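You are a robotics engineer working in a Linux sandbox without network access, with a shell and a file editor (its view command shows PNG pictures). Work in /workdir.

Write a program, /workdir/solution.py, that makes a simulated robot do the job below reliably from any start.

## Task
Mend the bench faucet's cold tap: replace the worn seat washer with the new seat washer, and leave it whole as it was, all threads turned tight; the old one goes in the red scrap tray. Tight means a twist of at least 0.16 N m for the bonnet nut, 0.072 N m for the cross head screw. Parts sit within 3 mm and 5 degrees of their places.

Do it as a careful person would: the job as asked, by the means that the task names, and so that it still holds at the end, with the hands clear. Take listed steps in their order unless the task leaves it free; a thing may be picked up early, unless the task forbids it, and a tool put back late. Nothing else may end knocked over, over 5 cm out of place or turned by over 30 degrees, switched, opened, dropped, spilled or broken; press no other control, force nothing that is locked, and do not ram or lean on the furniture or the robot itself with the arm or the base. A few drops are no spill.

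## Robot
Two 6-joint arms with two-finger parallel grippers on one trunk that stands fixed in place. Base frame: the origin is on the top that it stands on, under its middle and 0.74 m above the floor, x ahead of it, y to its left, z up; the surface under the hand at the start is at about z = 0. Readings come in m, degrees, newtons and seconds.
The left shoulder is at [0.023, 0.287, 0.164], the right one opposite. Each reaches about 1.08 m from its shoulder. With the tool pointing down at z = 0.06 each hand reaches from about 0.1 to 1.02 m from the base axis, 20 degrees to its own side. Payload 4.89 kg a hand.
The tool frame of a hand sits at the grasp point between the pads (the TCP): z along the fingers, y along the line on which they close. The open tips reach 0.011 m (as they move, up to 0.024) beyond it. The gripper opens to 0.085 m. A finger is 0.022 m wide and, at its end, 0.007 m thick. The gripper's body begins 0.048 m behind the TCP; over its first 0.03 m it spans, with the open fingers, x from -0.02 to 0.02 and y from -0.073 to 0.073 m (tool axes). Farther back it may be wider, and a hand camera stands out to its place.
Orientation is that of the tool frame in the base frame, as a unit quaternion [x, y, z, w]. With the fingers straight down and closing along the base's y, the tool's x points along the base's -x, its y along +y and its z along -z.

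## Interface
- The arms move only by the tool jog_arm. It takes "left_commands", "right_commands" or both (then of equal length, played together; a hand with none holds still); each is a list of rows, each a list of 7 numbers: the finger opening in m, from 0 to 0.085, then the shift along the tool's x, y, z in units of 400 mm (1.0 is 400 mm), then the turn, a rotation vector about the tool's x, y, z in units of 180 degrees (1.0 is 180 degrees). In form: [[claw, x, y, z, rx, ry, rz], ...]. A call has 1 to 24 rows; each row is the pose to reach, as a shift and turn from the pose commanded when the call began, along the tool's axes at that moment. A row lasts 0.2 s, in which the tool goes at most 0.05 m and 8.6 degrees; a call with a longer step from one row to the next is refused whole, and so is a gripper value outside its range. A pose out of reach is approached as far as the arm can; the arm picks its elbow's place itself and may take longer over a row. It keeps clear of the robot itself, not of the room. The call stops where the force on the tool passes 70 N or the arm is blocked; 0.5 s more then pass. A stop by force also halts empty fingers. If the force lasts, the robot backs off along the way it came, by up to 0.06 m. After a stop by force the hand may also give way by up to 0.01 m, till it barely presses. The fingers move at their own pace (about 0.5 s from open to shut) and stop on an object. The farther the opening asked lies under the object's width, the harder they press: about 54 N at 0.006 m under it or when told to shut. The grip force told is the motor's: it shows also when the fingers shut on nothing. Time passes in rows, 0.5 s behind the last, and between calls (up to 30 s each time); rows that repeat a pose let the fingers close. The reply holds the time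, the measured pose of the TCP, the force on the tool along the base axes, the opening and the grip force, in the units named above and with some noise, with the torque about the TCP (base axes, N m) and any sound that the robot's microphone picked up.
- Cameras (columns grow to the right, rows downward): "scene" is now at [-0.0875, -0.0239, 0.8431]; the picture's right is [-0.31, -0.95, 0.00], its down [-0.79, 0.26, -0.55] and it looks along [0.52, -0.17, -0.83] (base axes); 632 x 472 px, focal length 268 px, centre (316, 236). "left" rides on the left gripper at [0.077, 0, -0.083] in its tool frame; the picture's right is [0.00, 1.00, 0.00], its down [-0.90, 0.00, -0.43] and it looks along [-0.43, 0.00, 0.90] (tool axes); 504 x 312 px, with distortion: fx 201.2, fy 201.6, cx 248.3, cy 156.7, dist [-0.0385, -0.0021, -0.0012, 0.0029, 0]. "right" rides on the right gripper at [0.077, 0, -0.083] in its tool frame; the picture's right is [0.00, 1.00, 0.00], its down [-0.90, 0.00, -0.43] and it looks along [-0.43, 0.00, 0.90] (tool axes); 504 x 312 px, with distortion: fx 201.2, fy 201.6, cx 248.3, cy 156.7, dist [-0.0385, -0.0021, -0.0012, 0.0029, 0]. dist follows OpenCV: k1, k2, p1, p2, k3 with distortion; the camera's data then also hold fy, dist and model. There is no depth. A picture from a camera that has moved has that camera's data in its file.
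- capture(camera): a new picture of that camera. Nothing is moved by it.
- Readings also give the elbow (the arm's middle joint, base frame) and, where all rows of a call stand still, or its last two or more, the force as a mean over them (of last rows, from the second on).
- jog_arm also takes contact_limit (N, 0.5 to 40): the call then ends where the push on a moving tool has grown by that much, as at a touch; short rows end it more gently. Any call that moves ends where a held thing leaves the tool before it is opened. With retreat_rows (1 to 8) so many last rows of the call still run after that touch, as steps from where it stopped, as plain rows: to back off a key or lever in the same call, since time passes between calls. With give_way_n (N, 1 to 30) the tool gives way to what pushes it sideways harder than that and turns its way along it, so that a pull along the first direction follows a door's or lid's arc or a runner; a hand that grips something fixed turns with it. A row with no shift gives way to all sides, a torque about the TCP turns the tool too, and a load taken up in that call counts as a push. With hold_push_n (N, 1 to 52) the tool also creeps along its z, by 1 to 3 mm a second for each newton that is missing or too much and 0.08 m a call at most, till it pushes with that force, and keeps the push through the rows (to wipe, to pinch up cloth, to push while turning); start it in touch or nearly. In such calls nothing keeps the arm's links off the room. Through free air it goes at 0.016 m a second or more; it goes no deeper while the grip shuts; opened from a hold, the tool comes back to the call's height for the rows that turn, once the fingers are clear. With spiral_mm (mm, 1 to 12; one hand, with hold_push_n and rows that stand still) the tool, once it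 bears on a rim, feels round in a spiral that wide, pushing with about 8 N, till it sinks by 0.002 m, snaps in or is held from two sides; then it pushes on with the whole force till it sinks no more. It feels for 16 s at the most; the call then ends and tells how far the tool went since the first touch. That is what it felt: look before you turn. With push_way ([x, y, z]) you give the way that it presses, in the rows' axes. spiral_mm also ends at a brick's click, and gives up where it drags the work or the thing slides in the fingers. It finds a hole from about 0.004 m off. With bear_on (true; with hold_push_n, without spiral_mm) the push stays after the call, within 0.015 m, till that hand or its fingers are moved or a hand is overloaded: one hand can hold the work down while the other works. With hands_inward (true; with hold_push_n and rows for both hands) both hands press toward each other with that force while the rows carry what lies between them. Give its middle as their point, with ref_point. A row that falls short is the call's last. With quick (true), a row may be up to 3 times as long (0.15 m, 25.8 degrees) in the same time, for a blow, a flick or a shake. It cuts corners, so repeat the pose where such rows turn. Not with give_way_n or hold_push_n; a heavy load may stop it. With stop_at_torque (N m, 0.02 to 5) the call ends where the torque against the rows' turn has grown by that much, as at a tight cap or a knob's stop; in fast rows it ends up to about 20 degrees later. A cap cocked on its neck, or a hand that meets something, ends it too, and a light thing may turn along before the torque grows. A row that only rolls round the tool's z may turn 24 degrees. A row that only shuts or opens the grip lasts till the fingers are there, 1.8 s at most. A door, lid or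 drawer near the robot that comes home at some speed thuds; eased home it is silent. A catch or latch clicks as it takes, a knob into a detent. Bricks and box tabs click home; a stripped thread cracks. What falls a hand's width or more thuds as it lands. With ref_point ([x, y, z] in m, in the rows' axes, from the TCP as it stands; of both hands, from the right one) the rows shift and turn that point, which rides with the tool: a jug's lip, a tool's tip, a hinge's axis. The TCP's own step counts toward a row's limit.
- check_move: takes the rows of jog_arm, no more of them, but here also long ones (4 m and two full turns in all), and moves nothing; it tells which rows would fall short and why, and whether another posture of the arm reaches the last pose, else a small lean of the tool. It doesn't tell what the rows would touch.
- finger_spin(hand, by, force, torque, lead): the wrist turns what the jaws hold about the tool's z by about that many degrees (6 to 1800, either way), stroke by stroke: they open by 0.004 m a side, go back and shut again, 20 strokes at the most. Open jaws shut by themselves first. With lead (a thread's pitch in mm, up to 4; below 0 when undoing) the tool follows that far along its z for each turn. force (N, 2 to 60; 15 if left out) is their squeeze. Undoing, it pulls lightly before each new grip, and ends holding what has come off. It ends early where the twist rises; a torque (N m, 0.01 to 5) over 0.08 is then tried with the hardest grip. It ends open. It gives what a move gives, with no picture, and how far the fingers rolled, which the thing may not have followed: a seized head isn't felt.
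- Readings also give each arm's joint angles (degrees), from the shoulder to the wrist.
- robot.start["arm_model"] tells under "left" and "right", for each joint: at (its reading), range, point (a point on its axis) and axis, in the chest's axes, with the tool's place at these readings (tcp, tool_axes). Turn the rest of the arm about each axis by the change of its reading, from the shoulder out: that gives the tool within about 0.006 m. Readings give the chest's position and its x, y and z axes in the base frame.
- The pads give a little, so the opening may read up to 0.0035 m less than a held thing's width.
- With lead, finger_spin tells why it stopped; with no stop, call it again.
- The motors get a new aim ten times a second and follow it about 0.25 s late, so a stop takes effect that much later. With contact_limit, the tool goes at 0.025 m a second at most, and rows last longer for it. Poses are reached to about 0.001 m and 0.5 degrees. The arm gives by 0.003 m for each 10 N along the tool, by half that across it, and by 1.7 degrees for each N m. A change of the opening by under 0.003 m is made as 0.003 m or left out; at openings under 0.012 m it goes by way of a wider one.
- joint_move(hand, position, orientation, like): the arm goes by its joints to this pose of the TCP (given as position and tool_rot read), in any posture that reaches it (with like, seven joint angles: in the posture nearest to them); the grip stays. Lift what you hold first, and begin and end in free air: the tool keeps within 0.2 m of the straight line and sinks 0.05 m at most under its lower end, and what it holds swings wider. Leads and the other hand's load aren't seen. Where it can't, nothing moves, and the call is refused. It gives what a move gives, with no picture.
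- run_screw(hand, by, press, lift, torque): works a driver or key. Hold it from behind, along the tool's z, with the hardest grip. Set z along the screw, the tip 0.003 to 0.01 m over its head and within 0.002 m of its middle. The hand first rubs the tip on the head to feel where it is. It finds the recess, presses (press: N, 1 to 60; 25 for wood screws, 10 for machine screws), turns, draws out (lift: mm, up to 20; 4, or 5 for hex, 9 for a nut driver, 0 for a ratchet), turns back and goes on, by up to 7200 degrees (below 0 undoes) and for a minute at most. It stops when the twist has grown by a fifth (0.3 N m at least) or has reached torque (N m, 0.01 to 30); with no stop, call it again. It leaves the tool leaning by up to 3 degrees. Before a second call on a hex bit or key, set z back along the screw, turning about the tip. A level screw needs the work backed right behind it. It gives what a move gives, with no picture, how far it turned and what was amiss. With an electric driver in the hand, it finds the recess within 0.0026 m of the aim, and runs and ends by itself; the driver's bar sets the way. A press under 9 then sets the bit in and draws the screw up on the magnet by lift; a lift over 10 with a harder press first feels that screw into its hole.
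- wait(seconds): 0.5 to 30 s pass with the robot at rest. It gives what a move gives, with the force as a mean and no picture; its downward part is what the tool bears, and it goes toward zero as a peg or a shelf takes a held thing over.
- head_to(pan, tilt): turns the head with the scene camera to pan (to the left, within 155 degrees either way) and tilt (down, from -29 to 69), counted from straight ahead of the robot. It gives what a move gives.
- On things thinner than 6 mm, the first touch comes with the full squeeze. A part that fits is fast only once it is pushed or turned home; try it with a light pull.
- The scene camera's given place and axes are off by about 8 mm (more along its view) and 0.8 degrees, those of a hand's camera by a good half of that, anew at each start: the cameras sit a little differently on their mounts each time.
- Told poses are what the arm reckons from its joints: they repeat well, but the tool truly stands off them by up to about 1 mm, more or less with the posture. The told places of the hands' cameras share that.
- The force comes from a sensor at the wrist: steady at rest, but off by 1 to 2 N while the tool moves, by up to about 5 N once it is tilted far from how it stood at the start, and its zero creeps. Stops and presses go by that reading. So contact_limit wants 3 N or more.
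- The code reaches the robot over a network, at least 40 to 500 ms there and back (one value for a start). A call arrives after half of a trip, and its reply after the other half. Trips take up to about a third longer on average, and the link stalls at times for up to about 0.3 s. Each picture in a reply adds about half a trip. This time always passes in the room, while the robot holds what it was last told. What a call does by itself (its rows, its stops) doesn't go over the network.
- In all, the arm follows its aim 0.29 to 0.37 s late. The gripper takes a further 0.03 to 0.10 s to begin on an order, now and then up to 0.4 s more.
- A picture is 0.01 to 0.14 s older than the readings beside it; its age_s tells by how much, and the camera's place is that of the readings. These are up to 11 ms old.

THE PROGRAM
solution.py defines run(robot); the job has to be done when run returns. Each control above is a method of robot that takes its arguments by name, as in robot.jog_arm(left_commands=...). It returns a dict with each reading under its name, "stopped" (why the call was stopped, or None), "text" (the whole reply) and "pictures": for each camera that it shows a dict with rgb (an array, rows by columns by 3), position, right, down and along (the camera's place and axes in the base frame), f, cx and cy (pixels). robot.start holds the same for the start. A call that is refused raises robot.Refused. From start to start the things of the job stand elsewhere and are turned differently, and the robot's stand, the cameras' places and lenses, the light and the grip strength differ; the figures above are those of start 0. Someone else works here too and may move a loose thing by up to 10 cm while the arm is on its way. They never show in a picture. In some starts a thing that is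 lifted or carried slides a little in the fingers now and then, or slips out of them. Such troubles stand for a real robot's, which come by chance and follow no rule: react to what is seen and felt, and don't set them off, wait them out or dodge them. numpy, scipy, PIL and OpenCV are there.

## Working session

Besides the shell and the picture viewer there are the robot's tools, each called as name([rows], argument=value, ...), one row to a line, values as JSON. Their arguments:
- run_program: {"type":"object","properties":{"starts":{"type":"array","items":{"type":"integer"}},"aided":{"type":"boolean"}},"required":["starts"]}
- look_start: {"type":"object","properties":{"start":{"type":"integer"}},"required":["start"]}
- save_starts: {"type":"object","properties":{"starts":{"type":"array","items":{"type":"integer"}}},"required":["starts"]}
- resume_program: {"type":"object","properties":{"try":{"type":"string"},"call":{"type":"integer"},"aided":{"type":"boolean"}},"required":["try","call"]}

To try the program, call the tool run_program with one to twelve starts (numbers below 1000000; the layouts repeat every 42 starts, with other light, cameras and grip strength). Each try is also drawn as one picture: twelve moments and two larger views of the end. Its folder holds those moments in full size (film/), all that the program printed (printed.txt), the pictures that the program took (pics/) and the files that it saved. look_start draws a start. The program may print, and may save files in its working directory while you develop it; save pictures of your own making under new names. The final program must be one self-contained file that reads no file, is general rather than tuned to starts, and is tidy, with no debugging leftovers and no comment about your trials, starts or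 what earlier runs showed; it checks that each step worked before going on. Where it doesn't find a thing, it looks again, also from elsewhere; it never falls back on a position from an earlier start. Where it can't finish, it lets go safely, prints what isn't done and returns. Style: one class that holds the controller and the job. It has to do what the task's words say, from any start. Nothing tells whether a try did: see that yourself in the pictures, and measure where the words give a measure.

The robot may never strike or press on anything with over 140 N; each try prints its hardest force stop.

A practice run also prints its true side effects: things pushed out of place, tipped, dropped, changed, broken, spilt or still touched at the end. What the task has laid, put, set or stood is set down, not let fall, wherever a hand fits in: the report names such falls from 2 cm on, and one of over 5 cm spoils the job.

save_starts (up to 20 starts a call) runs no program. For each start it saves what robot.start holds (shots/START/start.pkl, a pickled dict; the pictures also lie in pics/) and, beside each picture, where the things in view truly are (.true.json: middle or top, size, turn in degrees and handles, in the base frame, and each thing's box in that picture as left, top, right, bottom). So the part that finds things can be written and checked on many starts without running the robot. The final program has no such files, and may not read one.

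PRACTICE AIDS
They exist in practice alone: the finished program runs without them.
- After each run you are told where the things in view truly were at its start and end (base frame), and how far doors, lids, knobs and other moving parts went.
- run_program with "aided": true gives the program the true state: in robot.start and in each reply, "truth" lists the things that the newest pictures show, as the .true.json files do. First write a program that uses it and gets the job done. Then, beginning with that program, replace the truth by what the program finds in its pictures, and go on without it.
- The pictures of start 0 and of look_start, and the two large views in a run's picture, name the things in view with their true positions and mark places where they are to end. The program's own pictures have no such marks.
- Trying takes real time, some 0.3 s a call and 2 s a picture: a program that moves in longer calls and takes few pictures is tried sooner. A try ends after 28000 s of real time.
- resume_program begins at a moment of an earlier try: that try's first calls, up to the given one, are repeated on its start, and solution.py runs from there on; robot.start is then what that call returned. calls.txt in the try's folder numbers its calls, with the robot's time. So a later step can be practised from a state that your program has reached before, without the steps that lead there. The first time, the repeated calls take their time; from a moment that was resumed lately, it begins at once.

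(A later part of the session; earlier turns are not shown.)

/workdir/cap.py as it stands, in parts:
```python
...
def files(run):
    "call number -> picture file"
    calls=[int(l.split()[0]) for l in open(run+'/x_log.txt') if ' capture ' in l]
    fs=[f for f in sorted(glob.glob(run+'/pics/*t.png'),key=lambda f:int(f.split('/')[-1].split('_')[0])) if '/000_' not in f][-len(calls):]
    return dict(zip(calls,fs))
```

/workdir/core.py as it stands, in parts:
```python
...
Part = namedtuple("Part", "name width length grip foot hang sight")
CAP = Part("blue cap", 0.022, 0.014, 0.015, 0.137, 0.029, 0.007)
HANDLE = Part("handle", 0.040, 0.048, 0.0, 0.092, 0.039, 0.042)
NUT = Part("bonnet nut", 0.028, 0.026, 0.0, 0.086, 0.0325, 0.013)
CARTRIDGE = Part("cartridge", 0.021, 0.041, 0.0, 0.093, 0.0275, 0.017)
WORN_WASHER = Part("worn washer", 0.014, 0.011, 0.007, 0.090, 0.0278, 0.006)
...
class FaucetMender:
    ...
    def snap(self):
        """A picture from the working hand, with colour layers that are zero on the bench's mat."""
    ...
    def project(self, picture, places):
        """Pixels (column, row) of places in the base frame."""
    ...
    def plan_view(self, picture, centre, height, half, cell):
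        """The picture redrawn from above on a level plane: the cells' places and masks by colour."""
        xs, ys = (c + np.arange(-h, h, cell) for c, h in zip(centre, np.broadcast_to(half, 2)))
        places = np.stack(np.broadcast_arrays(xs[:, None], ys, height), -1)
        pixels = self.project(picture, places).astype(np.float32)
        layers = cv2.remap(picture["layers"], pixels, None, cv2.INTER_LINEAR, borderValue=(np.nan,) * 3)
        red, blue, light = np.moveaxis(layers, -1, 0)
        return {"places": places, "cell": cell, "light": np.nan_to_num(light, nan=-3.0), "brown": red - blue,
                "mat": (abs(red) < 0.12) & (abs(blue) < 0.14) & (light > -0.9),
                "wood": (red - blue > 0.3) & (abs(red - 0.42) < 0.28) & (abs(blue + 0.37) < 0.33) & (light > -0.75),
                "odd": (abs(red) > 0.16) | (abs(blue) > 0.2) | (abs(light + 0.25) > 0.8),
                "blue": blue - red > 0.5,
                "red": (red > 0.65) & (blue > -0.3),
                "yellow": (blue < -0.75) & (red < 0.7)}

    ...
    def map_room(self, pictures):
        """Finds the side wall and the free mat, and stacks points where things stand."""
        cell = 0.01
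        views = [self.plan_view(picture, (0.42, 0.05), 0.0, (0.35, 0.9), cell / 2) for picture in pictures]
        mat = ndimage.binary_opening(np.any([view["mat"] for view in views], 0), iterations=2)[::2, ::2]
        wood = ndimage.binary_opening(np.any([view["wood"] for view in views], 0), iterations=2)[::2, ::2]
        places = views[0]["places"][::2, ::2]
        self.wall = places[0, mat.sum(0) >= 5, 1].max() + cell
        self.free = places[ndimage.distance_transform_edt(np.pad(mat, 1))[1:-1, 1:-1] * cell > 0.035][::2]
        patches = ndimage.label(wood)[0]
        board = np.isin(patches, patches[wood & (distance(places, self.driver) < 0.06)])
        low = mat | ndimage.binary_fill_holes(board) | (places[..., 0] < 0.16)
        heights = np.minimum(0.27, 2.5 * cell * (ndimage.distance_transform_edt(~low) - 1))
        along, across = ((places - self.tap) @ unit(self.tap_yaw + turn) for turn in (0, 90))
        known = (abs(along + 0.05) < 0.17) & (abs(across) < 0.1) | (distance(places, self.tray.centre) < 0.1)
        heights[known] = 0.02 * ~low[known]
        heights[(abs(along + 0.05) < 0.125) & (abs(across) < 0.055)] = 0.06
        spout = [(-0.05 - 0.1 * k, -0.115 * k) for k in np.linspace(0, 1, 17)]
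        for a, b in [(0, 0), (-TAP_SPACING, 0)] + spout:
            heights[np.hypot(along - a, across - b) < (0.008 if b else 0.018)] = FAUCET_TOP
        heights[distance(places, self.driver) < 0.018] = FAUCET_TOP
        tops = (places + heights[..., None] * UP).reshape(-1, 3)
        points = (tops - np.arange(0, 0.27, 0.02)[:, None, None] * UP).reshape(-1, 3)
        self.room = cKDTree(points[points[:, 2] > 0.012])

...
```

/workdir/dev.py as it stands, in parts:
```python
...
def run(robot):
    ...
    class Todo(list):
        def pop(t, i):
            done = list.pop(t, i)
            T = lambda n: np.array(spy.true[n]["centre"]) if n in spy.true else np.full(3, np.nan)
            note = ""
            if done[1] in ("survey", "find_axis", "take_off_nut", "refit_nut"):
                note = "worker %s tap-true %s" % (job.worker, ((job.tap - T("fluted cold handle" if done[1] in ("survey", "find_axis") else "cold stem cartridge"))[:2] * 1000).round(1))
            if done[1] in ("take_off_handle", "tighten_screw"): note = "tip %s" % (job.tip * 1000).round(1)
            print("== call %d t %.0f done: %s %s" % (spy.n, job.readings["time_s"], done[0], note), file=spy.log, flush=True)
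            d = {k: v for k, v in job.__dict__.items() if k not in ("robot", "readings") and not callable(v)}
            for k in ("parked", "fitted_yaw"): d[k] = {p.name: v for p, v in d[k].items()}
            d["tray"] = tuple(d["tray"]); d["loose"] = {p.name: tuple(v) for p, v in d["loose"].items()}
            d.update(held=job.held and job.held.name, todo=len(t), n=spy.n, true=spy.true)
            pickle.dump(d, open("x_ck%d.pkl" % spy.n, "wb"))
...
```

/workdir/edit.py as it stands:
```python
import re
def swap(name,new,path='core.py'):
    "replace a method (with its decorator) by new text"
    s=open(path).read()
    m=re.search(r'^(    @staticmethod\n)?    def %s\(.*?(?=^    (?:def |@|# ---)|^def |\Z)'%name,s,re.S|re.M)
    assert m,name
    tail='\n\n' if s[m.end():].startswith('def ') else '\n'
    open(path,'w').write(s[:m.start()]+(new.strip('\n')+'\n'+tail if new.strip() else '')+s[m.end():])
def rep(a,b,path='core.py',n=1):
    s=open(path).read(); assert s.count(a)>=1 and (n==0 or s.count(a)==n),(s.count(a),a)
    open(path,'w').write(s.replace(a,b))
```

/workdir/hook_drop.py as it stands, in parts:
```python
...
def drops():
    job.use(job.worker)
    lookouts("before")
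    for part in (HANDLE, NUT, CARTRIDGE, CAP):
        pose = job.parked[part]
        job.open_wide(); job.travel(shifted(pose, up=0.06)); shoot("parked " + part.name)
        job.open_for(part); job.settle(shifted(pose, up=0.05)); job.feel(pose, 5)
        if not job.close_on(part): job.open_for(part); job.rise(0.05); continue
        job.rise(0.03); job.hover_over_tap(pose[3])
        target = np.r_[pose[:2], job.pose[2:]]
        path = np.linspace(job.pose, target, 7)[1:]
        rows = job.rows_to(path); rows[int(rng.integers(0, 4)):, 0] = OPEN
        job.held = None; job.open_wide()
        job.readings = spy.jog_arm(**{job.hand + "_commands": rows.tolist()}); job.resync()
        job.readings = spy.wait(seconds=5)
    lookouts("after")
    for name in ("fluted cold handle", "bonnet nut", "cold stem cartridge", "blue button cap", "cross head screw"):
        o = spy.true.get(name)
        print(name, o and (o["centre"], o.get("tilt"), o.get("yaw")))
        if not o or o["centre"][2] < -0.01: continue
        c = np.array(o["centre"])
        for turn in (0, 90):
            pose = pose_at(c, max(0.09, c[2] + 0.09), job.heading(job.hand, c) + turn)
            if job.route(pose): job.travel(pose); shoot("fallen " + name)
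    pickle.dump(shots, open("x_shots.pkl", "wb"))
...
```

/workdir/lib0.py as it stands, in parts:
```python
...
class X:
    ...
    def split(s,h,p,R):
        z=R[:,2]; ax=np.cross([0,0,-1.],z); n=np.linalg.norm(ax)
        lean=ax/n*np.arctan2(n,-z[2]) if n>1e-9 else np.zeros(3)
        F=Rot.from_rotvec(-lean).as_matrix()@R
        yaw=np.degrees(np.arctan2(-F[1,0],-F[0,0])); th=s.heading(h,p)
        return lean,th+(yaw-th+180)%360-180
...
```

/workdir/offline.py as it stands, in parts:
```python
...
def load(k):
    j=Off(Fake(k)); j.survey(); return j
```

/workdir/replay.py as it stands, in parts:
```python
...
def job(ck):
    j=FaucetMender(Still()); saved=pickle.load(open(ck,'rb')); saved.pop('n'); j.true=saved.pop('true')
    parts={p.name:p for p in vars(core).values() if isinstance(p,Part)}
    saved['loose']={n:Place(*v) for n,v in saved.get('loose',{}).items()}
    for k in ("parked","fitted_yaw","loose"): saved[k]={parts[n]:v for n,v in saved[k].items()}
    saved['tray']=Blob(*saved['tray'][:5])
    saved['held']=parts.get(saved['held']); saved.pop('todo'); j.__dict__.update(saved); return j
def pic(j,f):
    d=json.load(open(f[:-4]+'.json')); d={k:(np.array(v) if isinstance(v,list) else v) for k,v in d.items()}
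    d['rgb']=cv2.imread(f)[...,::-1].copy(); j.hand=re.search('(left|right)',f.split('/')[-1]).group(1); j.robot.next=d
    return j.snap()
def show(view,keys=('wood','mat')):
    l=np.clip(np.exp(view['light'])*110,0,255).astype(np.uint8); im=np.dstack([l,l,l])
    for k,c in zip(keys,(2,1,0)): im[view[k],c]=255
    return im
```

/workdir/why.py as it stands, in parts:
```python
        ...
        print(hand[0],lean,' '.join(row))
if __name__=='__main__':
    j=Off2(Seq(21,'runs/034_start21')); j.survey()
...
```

View /workdir/v/room.png

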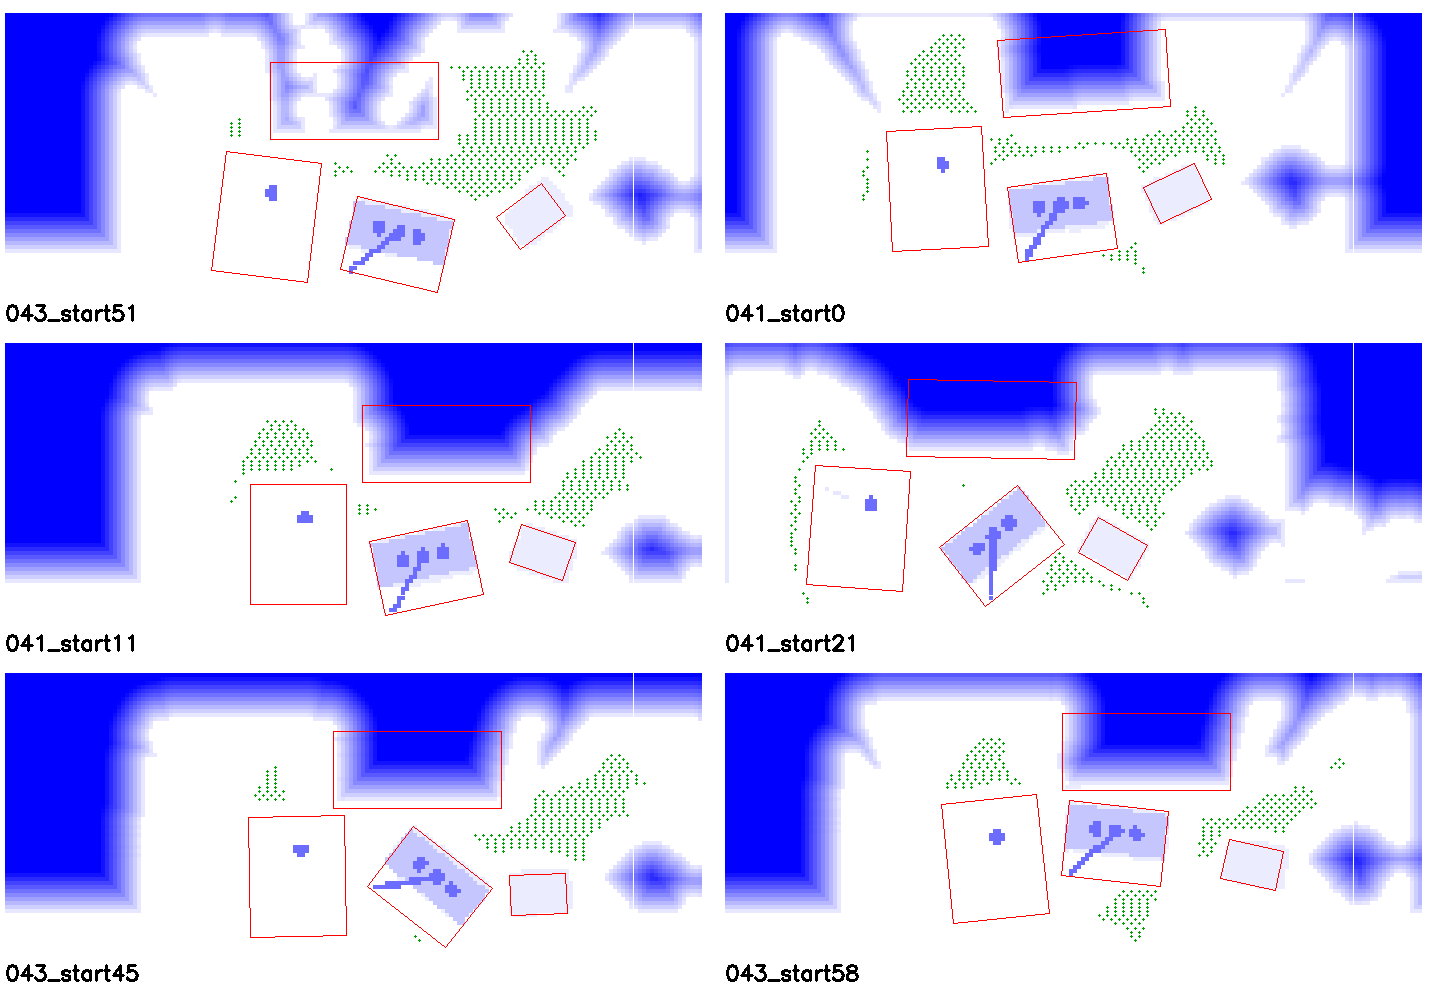

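```bash
cd /workdir && cat > v/room2.py <<'E'
import sys; sys.path.insert(0,'.')
from replay import *
ims=[]
for run in sys.argv[1:]:
    cks=sorted(glob.glob('runs/%s/x_ck*.pkl'%run),key=lambda f:int(re.findall(r'ck(\d+)',f)[0]))
    j=job(cks[0]); fs=sorted(glob.glob('runs/%s/pics/*.png'%run))
    fs=[f for f in fs if '000_' not in f][:2]; j.camera_error={}
    row=[]
    for f in fs:
        p=pic(j,f); v=j.plan_view(p,(0.42, 0.05), 0.0, (0.35, 0.9), 0.0025)
        row.append(show(v)[::-1,::-1])
        c=np.array(j.true['faucet leaflet']['centre']); b=np.array(j.true['faucet parts board']['centre'])
        for n,q in (('leaf',c*[1,1,0]+[-0.07,0,0.07]),('board',b*[1,1,0]+[-0.04,0.05,0.009])):
            w=j.plan_view(p,q,q[2],0.02,0.002); px=j.project(p,w['places']).reshape(-1,2).round().astype(int)
            px=px[(px[:,0]>=0)&(px[:,0]<504)&(px[:,1]>=0)&(px[:,1]<312)]
            if len(px): print(run,f[-13:],n,np.median(p['layers'][px[:,1],px[:,0]],0))
    ims.append(np.hstack(row))
cv2.imwrite('v/a.png',np.vstack(ims))
E
python v/room2.py 043_start51 041_start0 043_start45
```

```text
043_start51 004_right.png leaf [0.1822 0.0585 0.22  ]
043_start51 004_right.png board [ 0.3978 -0.3134  0.1615]
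043_start51 /005_left.png leaf [0.168  0.0764 0.3466]
043_start51 /005_left.png board [ 0.3408 -0.1819  0.283 ]
041_start0 003_right.png leaf [ 0.2329 -0.0422 -0.9163]
041_start0 003_right.png board [ 0.425  -0.3283  0.1007]
041_start0 /004_left.png leaf [0.1552 0.1383 0.2552]
041_start0 /004_left.png board [ 0.3807 -0.2778  0.1663]
043_start45 004_right.png leaf [0.194  0.051  0.1367]
043_start45 004_right.png board [ 0.404  -0.3173  0.167 ]
043_start45 /005_left.png leaf [0.1864 0.0716 0.4252]
043_start45 /005_left.png board [ 0.3298 -0.1451  0.4194]
```

View /workdir/v/a.png

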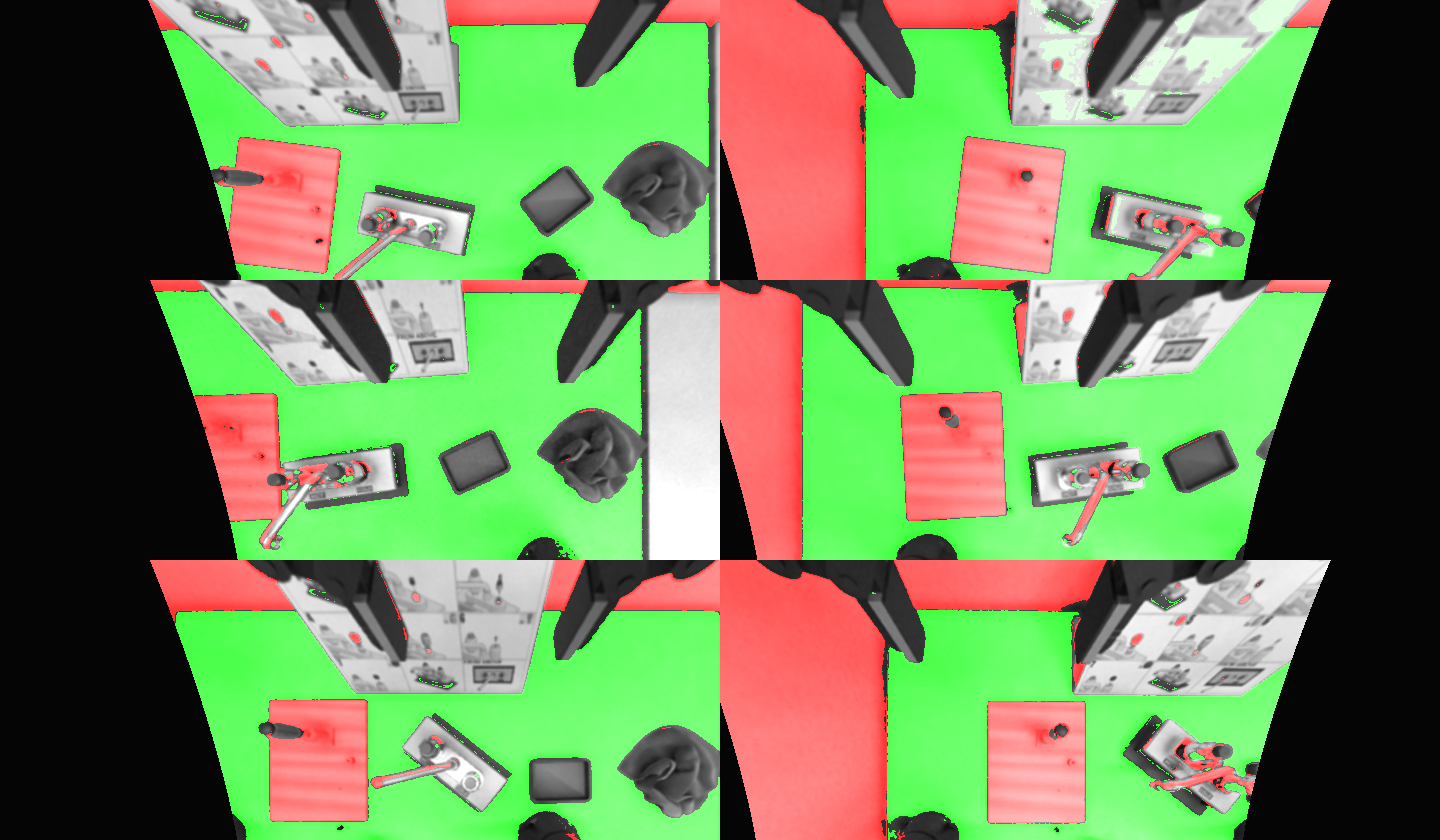

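```bash
cd /workdir && cat > v/room3.py <<'E'
import sys; sys.path.insert(0,'.')
from replay import *
for run in sorted(glob.glob('runs/04[13]_start*')):
    cks=sorted(glob.glob('%s/x_ck*.pkl'%run),key=lambda f:int(re.findall(r'ck(\d+)',f)[0]))
    if not cks: continue
    j=job(cks[0]); fs=sorted(glob.glob('%s/pics/*.png'%run))
    fs=[f for f in fs if '000_' not in f and 'scene' not in f]; j.camera_error={}
    out=[]
    for f in fs[:2]+fs[-3:]:
        p=pic(j,f); v=j.plan_view(p,(0.42, 0.05), 0.0, (0.35, 0.9), 0.004)
        m=ndimage.binary_opening(v['mat'],iterations=2); c=np.array(j.true['faucet leaflet']['centre'])
        leaf=(abs(v['places'][...,1]-c[1])<0.19)&(v['places'][...,0]>c[0]-0.07)
        a=v['light'][m&(v['places'][...,0]<c[0]-0.12)]; b=v['light'][m&leaf]
        out.append('%.2f/%.2f/%.2f%s'%(*np.percentile(a,[1,50,99]),' LEAF %d %.2f'%(len(b),np.percentile(b,5)) if len(b)>30 else '') if len(a) else '-')
    print(run[5:],' | '.join(out))
E
python v/room3.py
```

```text
041_start0 -0.51/0.00/0.28 | -0.51/-0.01/0.23 | -0.57/0.08/0.30 | -0.58/0.07/0.29 | -0.68/0.01/0.23
041_start11 -0.46/-0.00/0.32 | -0.57/0.00/0.29 | -0.57/-0.13/0.17 | -0.64/-0.19/0.11 | -0.74/-0.30/0.13
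041_start15 -0.55/0.01/0.30 | -0.48/0.00/0.25 | -0.38/-0.14/0.24 | -0.52/0.12/0.40 | -0.42/0.05/0.42
041_start21 -0.56/0.03/0.76 | -0.65/-0.02/0.28 | -0.61/-0.06/0.20 | -0.60/-0.09/0.16 | -0.76/0.22/0.44
041_start27 -0.51/0.00/0.22 | -0.53/-0.01/0.28 | -0.58/-0.13/0.06 | -0.59/-0.11/0.08 | -0.75/-0.10/0.09
041_start29 -0.50/-0.00/0.38 | -0.59/-0.00/0.19 | -0.43/-0.05/0.20 | -0.38/-0.02/0.23 | -0.39/-0.03/0.23
041_start30 -0.48/-0.01/0.26 | -0.58/-0.01/0.27 | -0.40/-0.07/0.24 | -0.47/-0.15/0.16 | -0.46/-0.12/0.19
041_start32 -0.51/-0.00/0.39 | -0.52/-0.02/0.27 | -0.39/-0.07/0.26 | -0.46/-0.13/0.20 | -0.68/0.07/0.38
041_start35 -0.57/-0.00/0.30 | -0.68/-0.02/0.25 | -0.53/0.02/0.30 | -0.70/-0.03/0.30 | -0.74/-0.10/0.29
041_start43 -0.45/0.00/0.38 | -0.50/-0.02/0.23 | -0.66/-0.15/-0.03 | -0.70/-0.17/-0.04 | -0.28/0.22/0.39 LEAF 129 -0.20
041_start47 -0.48/0.00/0.27 | -0.44/-0.01/0.25 | -0.44/-0.17/0.14 | -0.45/-0.16/0.15 | -0.70/-0.14/0.27
041_start7 -0.47/-0.01/0.21 | -0.52/-0.01/0.20 | -0.55/-0.12/0.11 | -0.52/-0.08/0.15 | -0.63/0.01/0.27
043_start15 -0.56/0.01/0.30 | -0.48/0.00/0.25 | -0.64/0.02/0.32 | -0.60/0.03/0.33 | -0.63/-0.02/0.28
043_start35 -0.57/-0.00/0.30 | -0.68/-0.02/0.25 | -0.54/0.02/0.30 | -0.71/-0.03/0.30 | -0.73/-0.08/0.31
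043_start44 -0.49/-0.00/0.32 | -0.54/-0.01/0.23 | -0.61/-0.05/0.13 | -0.70/-0.19/0.01 | -0.29/0.06/0.29
043_start45 -0.52/0.01/0.20 | -0.55/0.01/0.28 | -0.77/-0.04/0.21 | -0.73/0.06/0.19 | -0.70/0.05/0.20
043_start48 -0.48/0.00/0.24 | -0.48/-0.01/0.26 | -0.57/0.09/0.33 | -0.49/0.09/0.40 | -0.58/-0.01/0.30
043_start50 -0.51/-0.01/0.21 | -0.49/-0.01/0.21 | -0.68/0.01/0.22 | -0.55/0.14/0.34 | -0.74/-0.10/0.12
043_start51 -0.47/0.01/0.21 | -0.51/0.04/0.23 LEAF 942 0.70 | -0.48/0.17/0.84 LEAF 171 -0.56 | -0.66/-0.05/0.10 | -0.64/-0.07/0.82
043_start52 -0.55/-0.00/1.02 | -0.61/-0.02/0.28 | -0.84/-0.14/0.09 | -0.36/0.07/0.23 | -0.70/-0.05/0.21
043_start54 -0.47/-0.01/0.27 | -0.56/-0.00/0.23 LEAF 788 0.68 | -0.39/-0.10/0.20 LEAF 1285 0.66 | -0.37/-0.09/0.19 LEAF 1283 0.68 | -0.37/-0.09/0.19 LEAF 1302 0.68
043_start55 -0.48/0.01/0.37 | -0.50/0.00/0.18 | -0.56/0.19/0.41 | -0.38/0.09/0.28 | -0.52/0.10/0.26
043_start56 -0.52/0.00/0.30 | -0.49/-0.01/0.21 | -0.72/0.15/0.34 | -0.59/0.10/0.45 | -0.74/0.16/0.39
043_start58 -0.52/0.00/0.30 | -0.49/-0.00/0.24 | -0.64/-0.13/0.08 | -0.59/0.02/0.20 | -0.73/-0.21/0.03
```

```bash
cd /workdir && cp core.py old/core_043.py && python - <<'E'
from edit import *
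rep('''"mat": (abs(red) < 0.12) & (abs(blue) < 0.14) & (light > -0.9),''','''"mat": (abs(red) < 0.12) & (abs(blue) < 0.14) & (abs(light + 0.17) < 0.73),''')
rep('''        mat = ndimage.binary_opening(np.any([view["mat"] for view in views], 0), iterations=2)[::2, ::2]
        wood = ndimage.binary_opening(np.any([view["wood"] for view in views], 0), iterations=2)[::2, ::2]
''','''        mat, wood, red = (ndimage.binary_opening(np.any([view[colour] for view in views], 0), iterations=2)[::2, ::2]
                          for colour in ("mat", "wood", "red"))
''')
rep('''        heights = np.minimum(0.27, 2.5 * cell * (ndimage.distance_transform_edt(~low) - 1))
''','''        tall = ndimage.binary_opening(~low & ~red & (places[..., 0] > 0.38), np.ones((7, 7)))
        behind_front = places[..., 0] - np.maximum.accumulate(places[..., 0] * ~tall)
        heights = np.minimum(0.27, 2.7 * np.maximum(cell * (ndimage.distance_transform_edt(~low) - 1), behind_front))
''')
E
python v/room.py 043_start51 041_start0 041_start11 041_start21 043_start45 043_start58 043_start54 043_start52
cat > v/shots.py <<'E'
import sys; sys.path.insert(0,'.')
from replay import *
NAMES={"handle":"fluted cold handle","bonnet nut":"bonnet nut","cartridge":"cold stem cartridge","blue cap":"blue button cap"}
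PARTS={"fluted cold handle":HANDLE,"bonnet nut":NUT,"cold stem cartridge":CARTRIDGE,"blue button cap":CAP}
def shots():
    for f in sorted(glob.glob('runs/043_start*/x_shots.pkl')):
        run=f[:-12]; cks=sorted(glob.glob('%s/x_ck*.pkl'%run),key=lambda f:int(re.findall(r'ck(\d+)',f)[0]))
        j=job(cks[-2])
        for label,pose,p,true in pickle.load(open(f,'rb')):
            j.robot.next=p; j.hand=j.worker; yield run[-2:],j,label,pose,j.snap(),true
def crop(j,p,c,half=0.04,cell=0.0006):
    v=j.plan_view(p,c,c[2],half,cell); px=j.project(p,v['places']).astype(np.float32)
    return cv2.remap(p['rgb'],px,None,cv2.INTER_CUBIC)[...,::-1].copy(),v
if __name__=='__main__':
    tiles={}
    for run,j,label,pose,p,true in shots():
        if label.startswith('parked'): n=NAMES[label[7:]]
        elif label.startswith('fallen'): n=label[7:]
        else: continue
        o=true[n]; c=np.array(o['centre']); im,_=crop(j,p,c)
        cv2.putText(im,'%s %s t%s'%(run,label[0],o.get('tilt')),(2,12),0,0.4,(255,255,255),1); tiles.setdefault(n,[]).append(im)
    rows=[]
    for n,t in tiles.items():
        t=t+[0*t[0]]*(-len(t)%12)
        rows+=[np.hstack(t[i:i+12]) for i in range(0,len(t),12)]
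    cv2.imwrite('v/a.png',np.vstack(rows))
E
python v/shots.py
```

```text
(no output)
```

View /workdir/v/room.png

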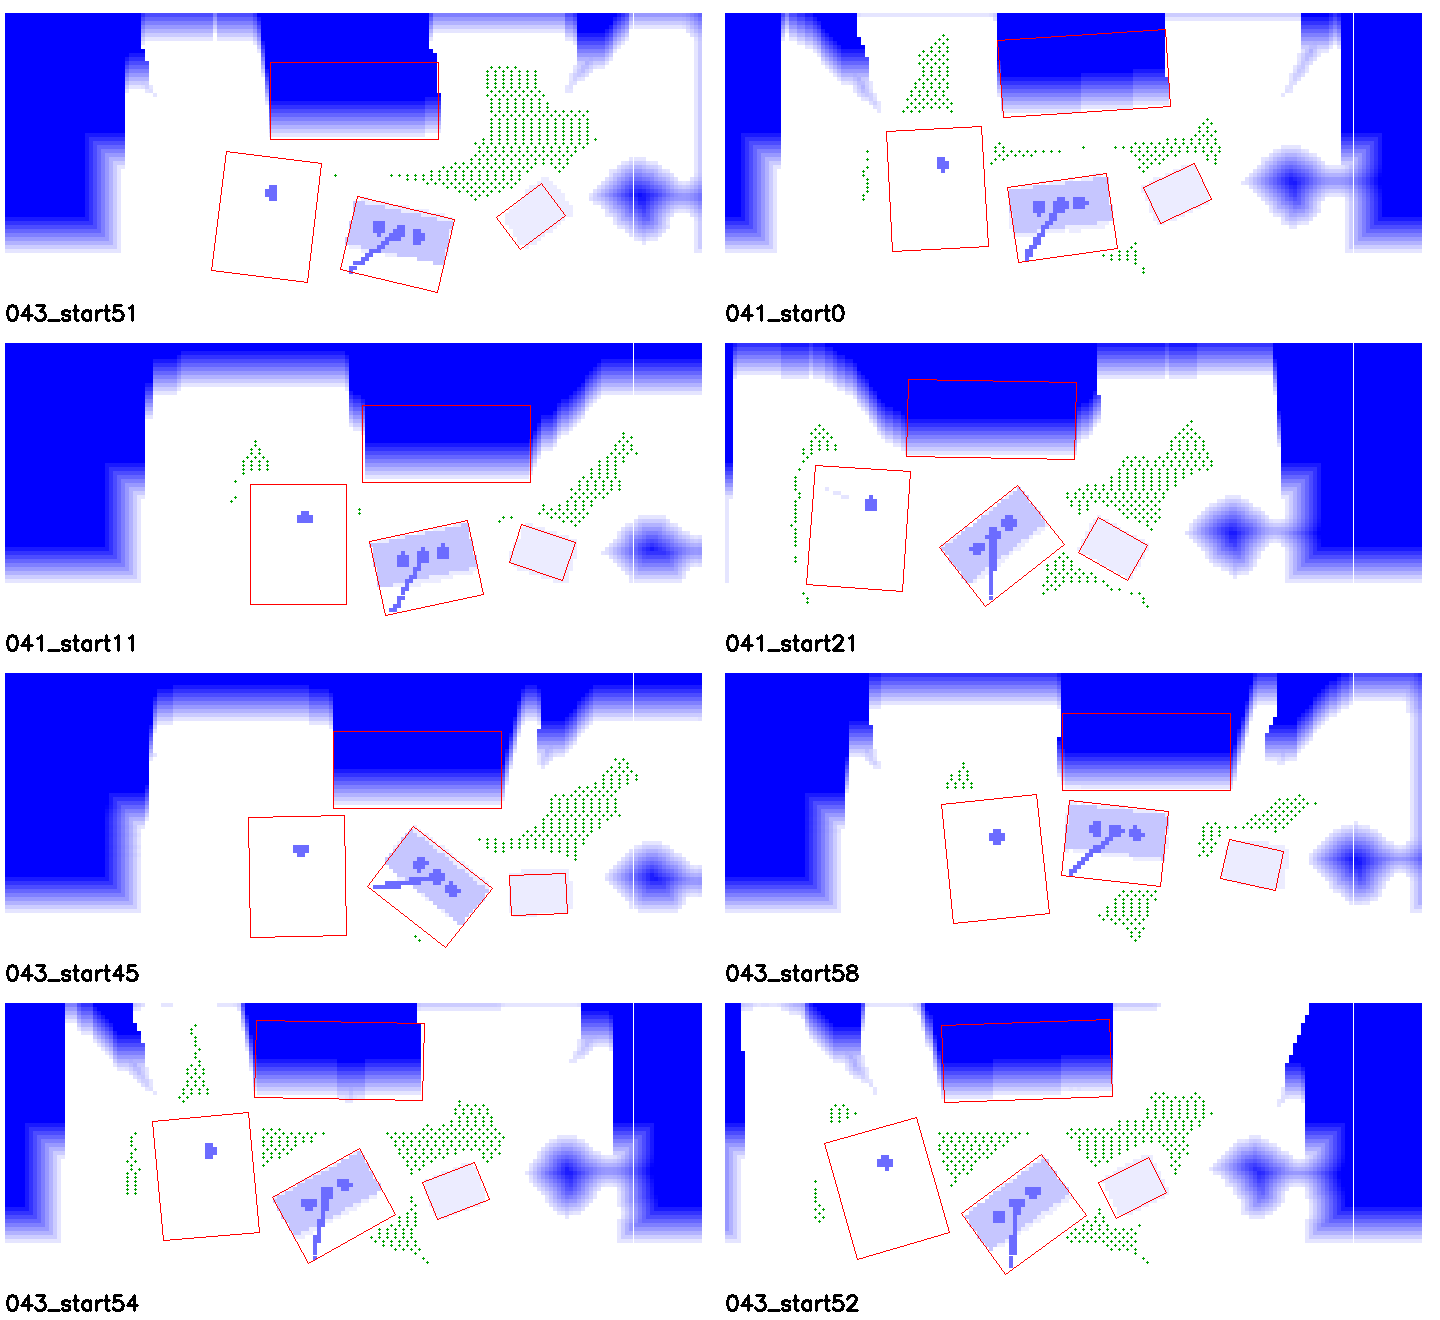

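View /workdir/v/a.png

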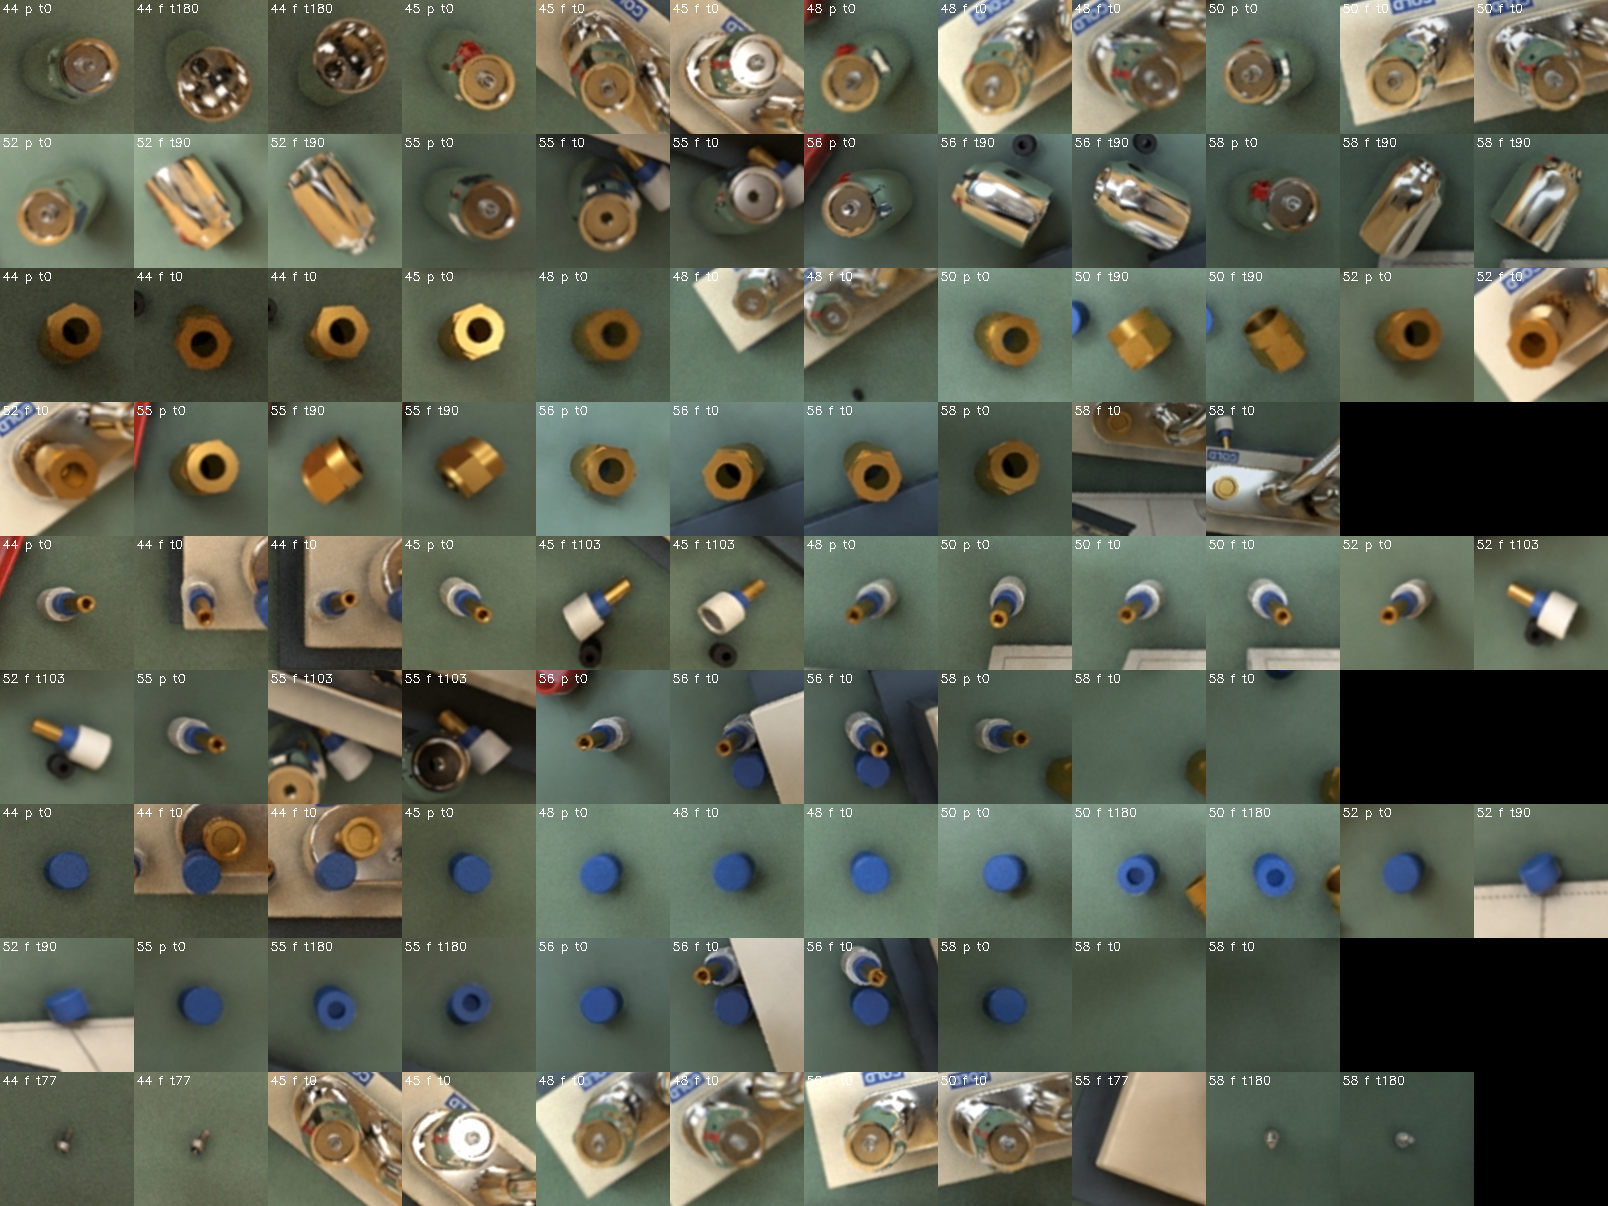

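```bash
cd /workdir && grep -n "tall = " core.py && grep -n "find_part\|take_loose" runs/041_start7/x_log.txt | sed -n 1,60p | cut -c1-170 | grep -i "nut\|set_fingers<close_on<take_loose" ; grep -n "~find_part handle" runs/041_start0/x_log.txt | head -3; cat cap.py
cat > v/mask.py <<'E'
import sys; sys.path.insert(0,'.'); sys.path.insert(0,'v')
from shots import *
def edges(p):
    L=cv2.GaussianBlur(p['layers'],(0,0),0.6)
    g=np.linalg.norm(np.concatenate(np.gradient(L,axis=(0,1)),-1),axis=-1)
    return g
tiles=[]
items=[(run,j,label,p,true) for run,j,label,pose,p,true in shots() if label in('parked handle','fallen fluted cold handle','parked cartridge')]
j=job(sorted(glob.glob('runs/041_start0/x_ck*.pkl'),key=lambda f:int(re.findall(r'ck(\d+)',f)[0]))[-1])
from cap import files
lines=open('runs/041_start0/x_log.txt').read().split('\n'); k=[i for i,l in enumerate(lines) if '~find_part handle' in l][0]
n=int(lines[k-1].split()[0]); items.insert(0,('00',j,'parked handle',pic(j,files('runs/041_start0')[n]),j.true))
for run,j,label,p,true in items:
    n=NAMES[label[7:]] if label[0]=='p' else label[7:]
    c=np.array(true[n]['centre']); c[2]=PARTS[n].sight
    im,v=crop(j,p,c,0.048,0.0008); g=edges(p); px=j.project(p,v['places']).astype(np.float32)
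    mat=(abs(p['layers'][...,:2]).max(2)<0.12); floor=np.median(g[mat])
    e=cv2.remap(g.astype(np.float32),px,None,cv2.INTER_LINEAR)
    m=np.zeros_like(im); m[v['odd'],2]=255; m[e>max(0.07,3*floor),1]=255
    cv2.putText(im,'%s %.3f'%(run,floor),(2,12),0,0.4,(255,255,255),1)
    tiles.append(np.hstack([im,m]))
tiles+=[0*tiles[0]]*(-len(tiles)%6)
cv2.imwrite('v/a.png',np.vstack([np.hstack(tiles[i:i+6]) for i in range(0,len(tiles),6)]))
E
python v/mask.py
```

```text
622:        tall = ndimage.binary_opening(~low & ~red & (places[..., 0] > 0.38), np.ones((7, 7)))
35: 36   51.5 r   218.8    89.7   37.2   39.9  -0.3 F  -0.1  -0.2   0.4 Tz  0.01 g 11.6 23N set_fingers<close_on<take_loose<lay_washer_ready  
39: 40   58.0 r   218.8    89.7   37.0  -49.9  -0.1 F   0.1   0.2   0.5 Tz  0.01 g 11.6 24N set_fingers<close_on<take_loose<lay_washer_ready  
321:   ~find_part bonnet nut [0.3993 0.0413 0.    ] n=0 err 1.7 true [0.401, 0.041, 0.013] tilt 0
330:333  578.0 r   400.9    40.5   82.2  199.8  -0.0 F   0.4  -0.3  -0.4 Tz  0.00 g 85.3  0N roll<turn_to<travel<grip_loose<take_loose<pick_up<refit_nut  
331:334  579.1 r   399.2    41.0   86.0  199.8  -0.0 F   0.7  -0.1   0.4 Tz  0.00 g 85.3  0N move<travel<grip_loose<take_loose<pick_up<refit_nut  
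332:335 capture snap<grip_loose<take_loose<pick_up<refit_nut
333:   ~find_part bonnet nut [0.3366 0.0649 0.    ] n=1558 err 2.5 true [0.338, 0.067, 0.013] tilt 0
334:339  581.5 r   399.2    41.1  209.7  199.8   0.1 F   0.0  -0.5   0.3 Tz  0.00 g 85.3  0N move<travel<grip_loose<take_loose<pick_up<refit_nut  
335:340  582.9 r   337.1    65.1  209.7  200.3  -0.2 F   0.8  -0.7   0.4 Tz  0.01 g 85.3  0N move<travel<grip_loose<take_loose<pick_up<refit_nut  
336:341  584.6 r   336.7    64.8   86.1  200.3  -0.2 F   0.2  -0.6   0.3 Tz  0.03 g 85.3  0N move<travel<grip_loose<take_loose<pick_up<refit_nut  
337:342 capture snap<grip_loose<take_loose<pick_up<refit_nut
338:   ~find_part bonnet nut None true [0.338, 0.067, 0.013] tilt 0
343:   ~find_part bonnet nut [0.3355 0.0657 0.    ] n=1640 err 2.8 true [0.338, 0.067, 0.013] tilt 0
344:351  597.6 r   335.1    65.4  209.5 -100.0   0.2 F   0.6  -0.4   1.0 Tz  0.01 g 85.3  0N move<travel<grip_loose<take_loose<pick_up<refit_nut  
345:352  599.3 r   336.0    66.2   86.1  -99.9   0.2 F   0.7  -0.6   0.8 Tz  0.03 g 85.3  0N move<travel<grip_loose<take_loose<pick_up<refit_nut  
346:353 capture snap<grip_loose<take_loose<pick_up<refit_nut
347:   ~find_part bonnet nut [0.3404 0.0643 0.    ] n=1651 err 3.6 true [0.338, 0.067, 0.013] tilt 0
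348:355  601.5 r   336.0    66.2   86.2  -99.9   0.2 F   0.6  -0.5   1.1 Tz  0.02 g 43.6  0N set_fingers<open_for<grip_loose<take_loose<pick_up<refit_nut  
349:356  602.6 r   340.6    64.0   64.3  -99.9   0.2 F   0.4  -0.4   0.9 Tz  0.02 g 43.6  0N move<settle<grip_loose<take_loose<pick_up<refit_nut  
350:357  605.5 r   340.8    64.2   26.4  -99.9   0.2 F   0.5  -0.1   0.8 Tz  0.02 g 43.6  0N feel<grip_loose<take_loose<pick_up<refit_nut  
351:358  607.2 r   340.8    64.2   26.5  -99.9   0.2 F   0.2   0.0   0.9 Tz  0.01 g 28.1 51N set_fingers<close_on<grip_loose<take_loose<pick_up<refit_nut  
352:359  608.9 r   341.8    63.9   57.2  -99.9   0.2 F   0.4   0.4  -0.2 Tz  0.00 g 28.1 51N move<shift_loose<take_loose<pick_up<refit_nut  
357:365  616.9 r   401.1    40.4   26.6  -99.8   0.2 F   0.0  -0.5   2.0 Tz  0.03 g 28.1 51N feel<set_down<shift_loose<take_loose<pick_up<refit_nut  STOP
359:367  620.4 r   400.8    40.3   76.8  -99.8   0.2 F   0.5  -0.2   0.2 Tz -0.01 g 43.2  0N move<set_down<shift_loose<take_loose<pick_up<refit_nut  
360:369  622.4 r   399.6    40.1   85.8  -99.8   0.1 F   0.3  -0.1   0.2 Tz  0.00 g 85.3  0N move<travel<grip_loose<take_loose<pick_up<refit_nut  
361:370 capture snap<grip_loose<take_loose<pick_up<refit_nut
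362:   ~find_part bonnet nut [0.4009 0.0382 0.    ] n=0 err 3.8 true [0.401, 0.042, 0.013] tilt 0
363:372  624.7 r   399.6    40.0   85.8  -99.8   0.1 F   0.3  -0.1  -0.1 Tz  0.00 g 42.8  0N set_fingers<open_for<grip_loose<take_loose<pick_up<refit_nut  
364:373  625.8 r   400.5    38.0   64.3  -99.8   0.1 F   0.6   0.1   1.2 Tz  0.01 g 42.8  0N move<settle<grip_loose<take_loose<pick_up<refit_nut  
365:374  628.8 r   400.6    38.2   25.4  -99.8   0.1 F   0.2  -0.3   0.8 Tz  0.02 g 42.8  0N feel<grip_loose<take_loose<pick_up<refit_nut  
366:375  630.7 r   400.8    38.4   26.6 -100.3  -0.2 F  -0.3  -0.7   3.2 Tz  0.01 g 28.1 51N set_fingers<close_on<grip_loose<take_loose<pick_up<refit_nut  
367:376  632.4 r   400.8    38.4   25.2 -100.3  -0.2 F   0.3  -0.6   0.9 Tz  0.01 g 52.8  0N set_fingers<open_for<take_loose<pick_up<refit_nut  
368:377  634.1 r   400.7    38.5   26.4  -40.7  -0.1 F   0.4  -0.7   1.2 Tz  0.01 g 52.8  0N roll<turn_to<take_loose<pick_up<refit_nut  
369:378  635.2 r   400.7    38.4   32.6  -40.7  -0.1 F   0.3  -0.1   0.4 Tz  0.01 g 52.8  0N move<settle<take_loose<pick_up<refit_nut  
473:   ~find_part handle [ 0.2548 -0.1813  0.    ] n=2535 err 138.8 true [0.16, -0.08, 0.024] tilt 0
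478:   ~find_part handle None true [0.16, -0.08, 0.024] tilt 0
482:   ~find_part handle None true [0.16, -0.08, 0.024] tilt 0
import glob
def files(run):
    "call number -> picture file"
    calls=[int(l.split()[0]) for l in open(run+'/x_log.txt') if ' capture ' in l]
    fs=[f for f in sorted(glob.glob(run+'/pics/*t.png'),key=lambda f:int(f.split('/')[-1].split('_')[0])) if '/000_' not in f][-len(calls):]
    return dict(zip(calls,fs))
```

View /workdir/v/a.png

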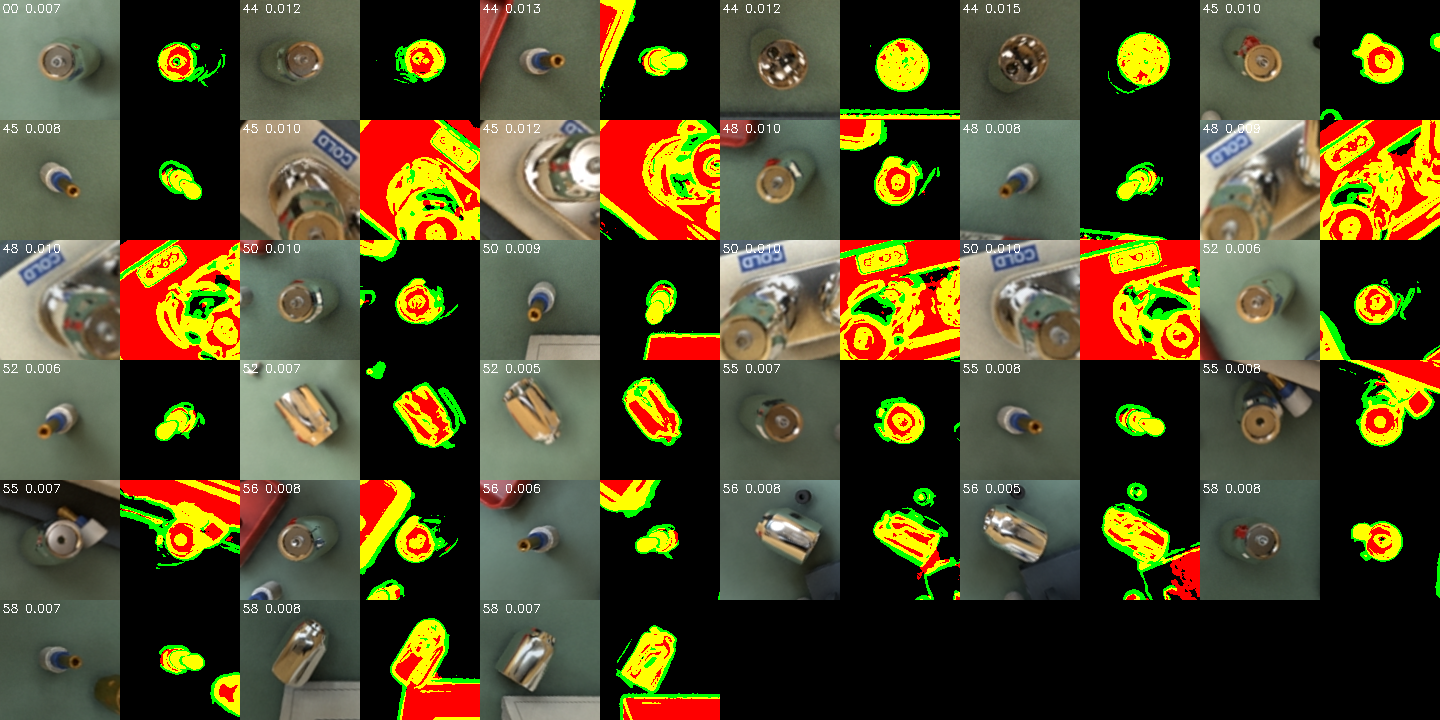

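```bash
cd /workdir && cat > v/mask2.py <<'E'
import sys; sys.path.insert(0,'.'); sys.path.insert(0,'v')
from shots import *
tiles=[]
for run,j,label,pose,p,true in shots():
  for n in ("bonnet nut","cold stem cartridge","blue button cap"):
    if label!='after' and label!='fallen '+n: continue
    c=np.array(true[n]['centre']); px=j.project(p,c)
    if c[2]<0 or not(10<px[0]<494 and 10<px[1]<302): continue
    im,v=crop(j,p,c,0.036,0.0009); px=j.project(p,v['places']).astype(np.float32)
    L=cv2.remap(p['layers'],px,None,cv2.INTER_LINEAR); red,blue,light=np.moveaxis(L,-1,0)
    m=np.zeros_like(im); m[v['odd']]=70; m[blue-red>0.35]=(255,120,0); m[v['blue']]=(255,0,0); m[(blue<-0.45)]=(0,120,200); m[blue<-0.7]=(0,255,255)
    cv2.putText(im,'%s %s'%(run,label[0]),(2,12),0,0.4,(255,255,255),1)
    tiles.append((n,np.hstack([im,m])))
tiles=[t for n,t in sorted(tiles,key=lambda t:t[0])]
tiles+=[0*tiles[0]]*(-len(tiles)%10)
cv2.imwrite('v/a.png',np.vstack([np.hstack(tiles[i:i+10]) for i in range(0,len(tiles),10)]))
E
python v/mask2.py
```

```text
(no output)
```

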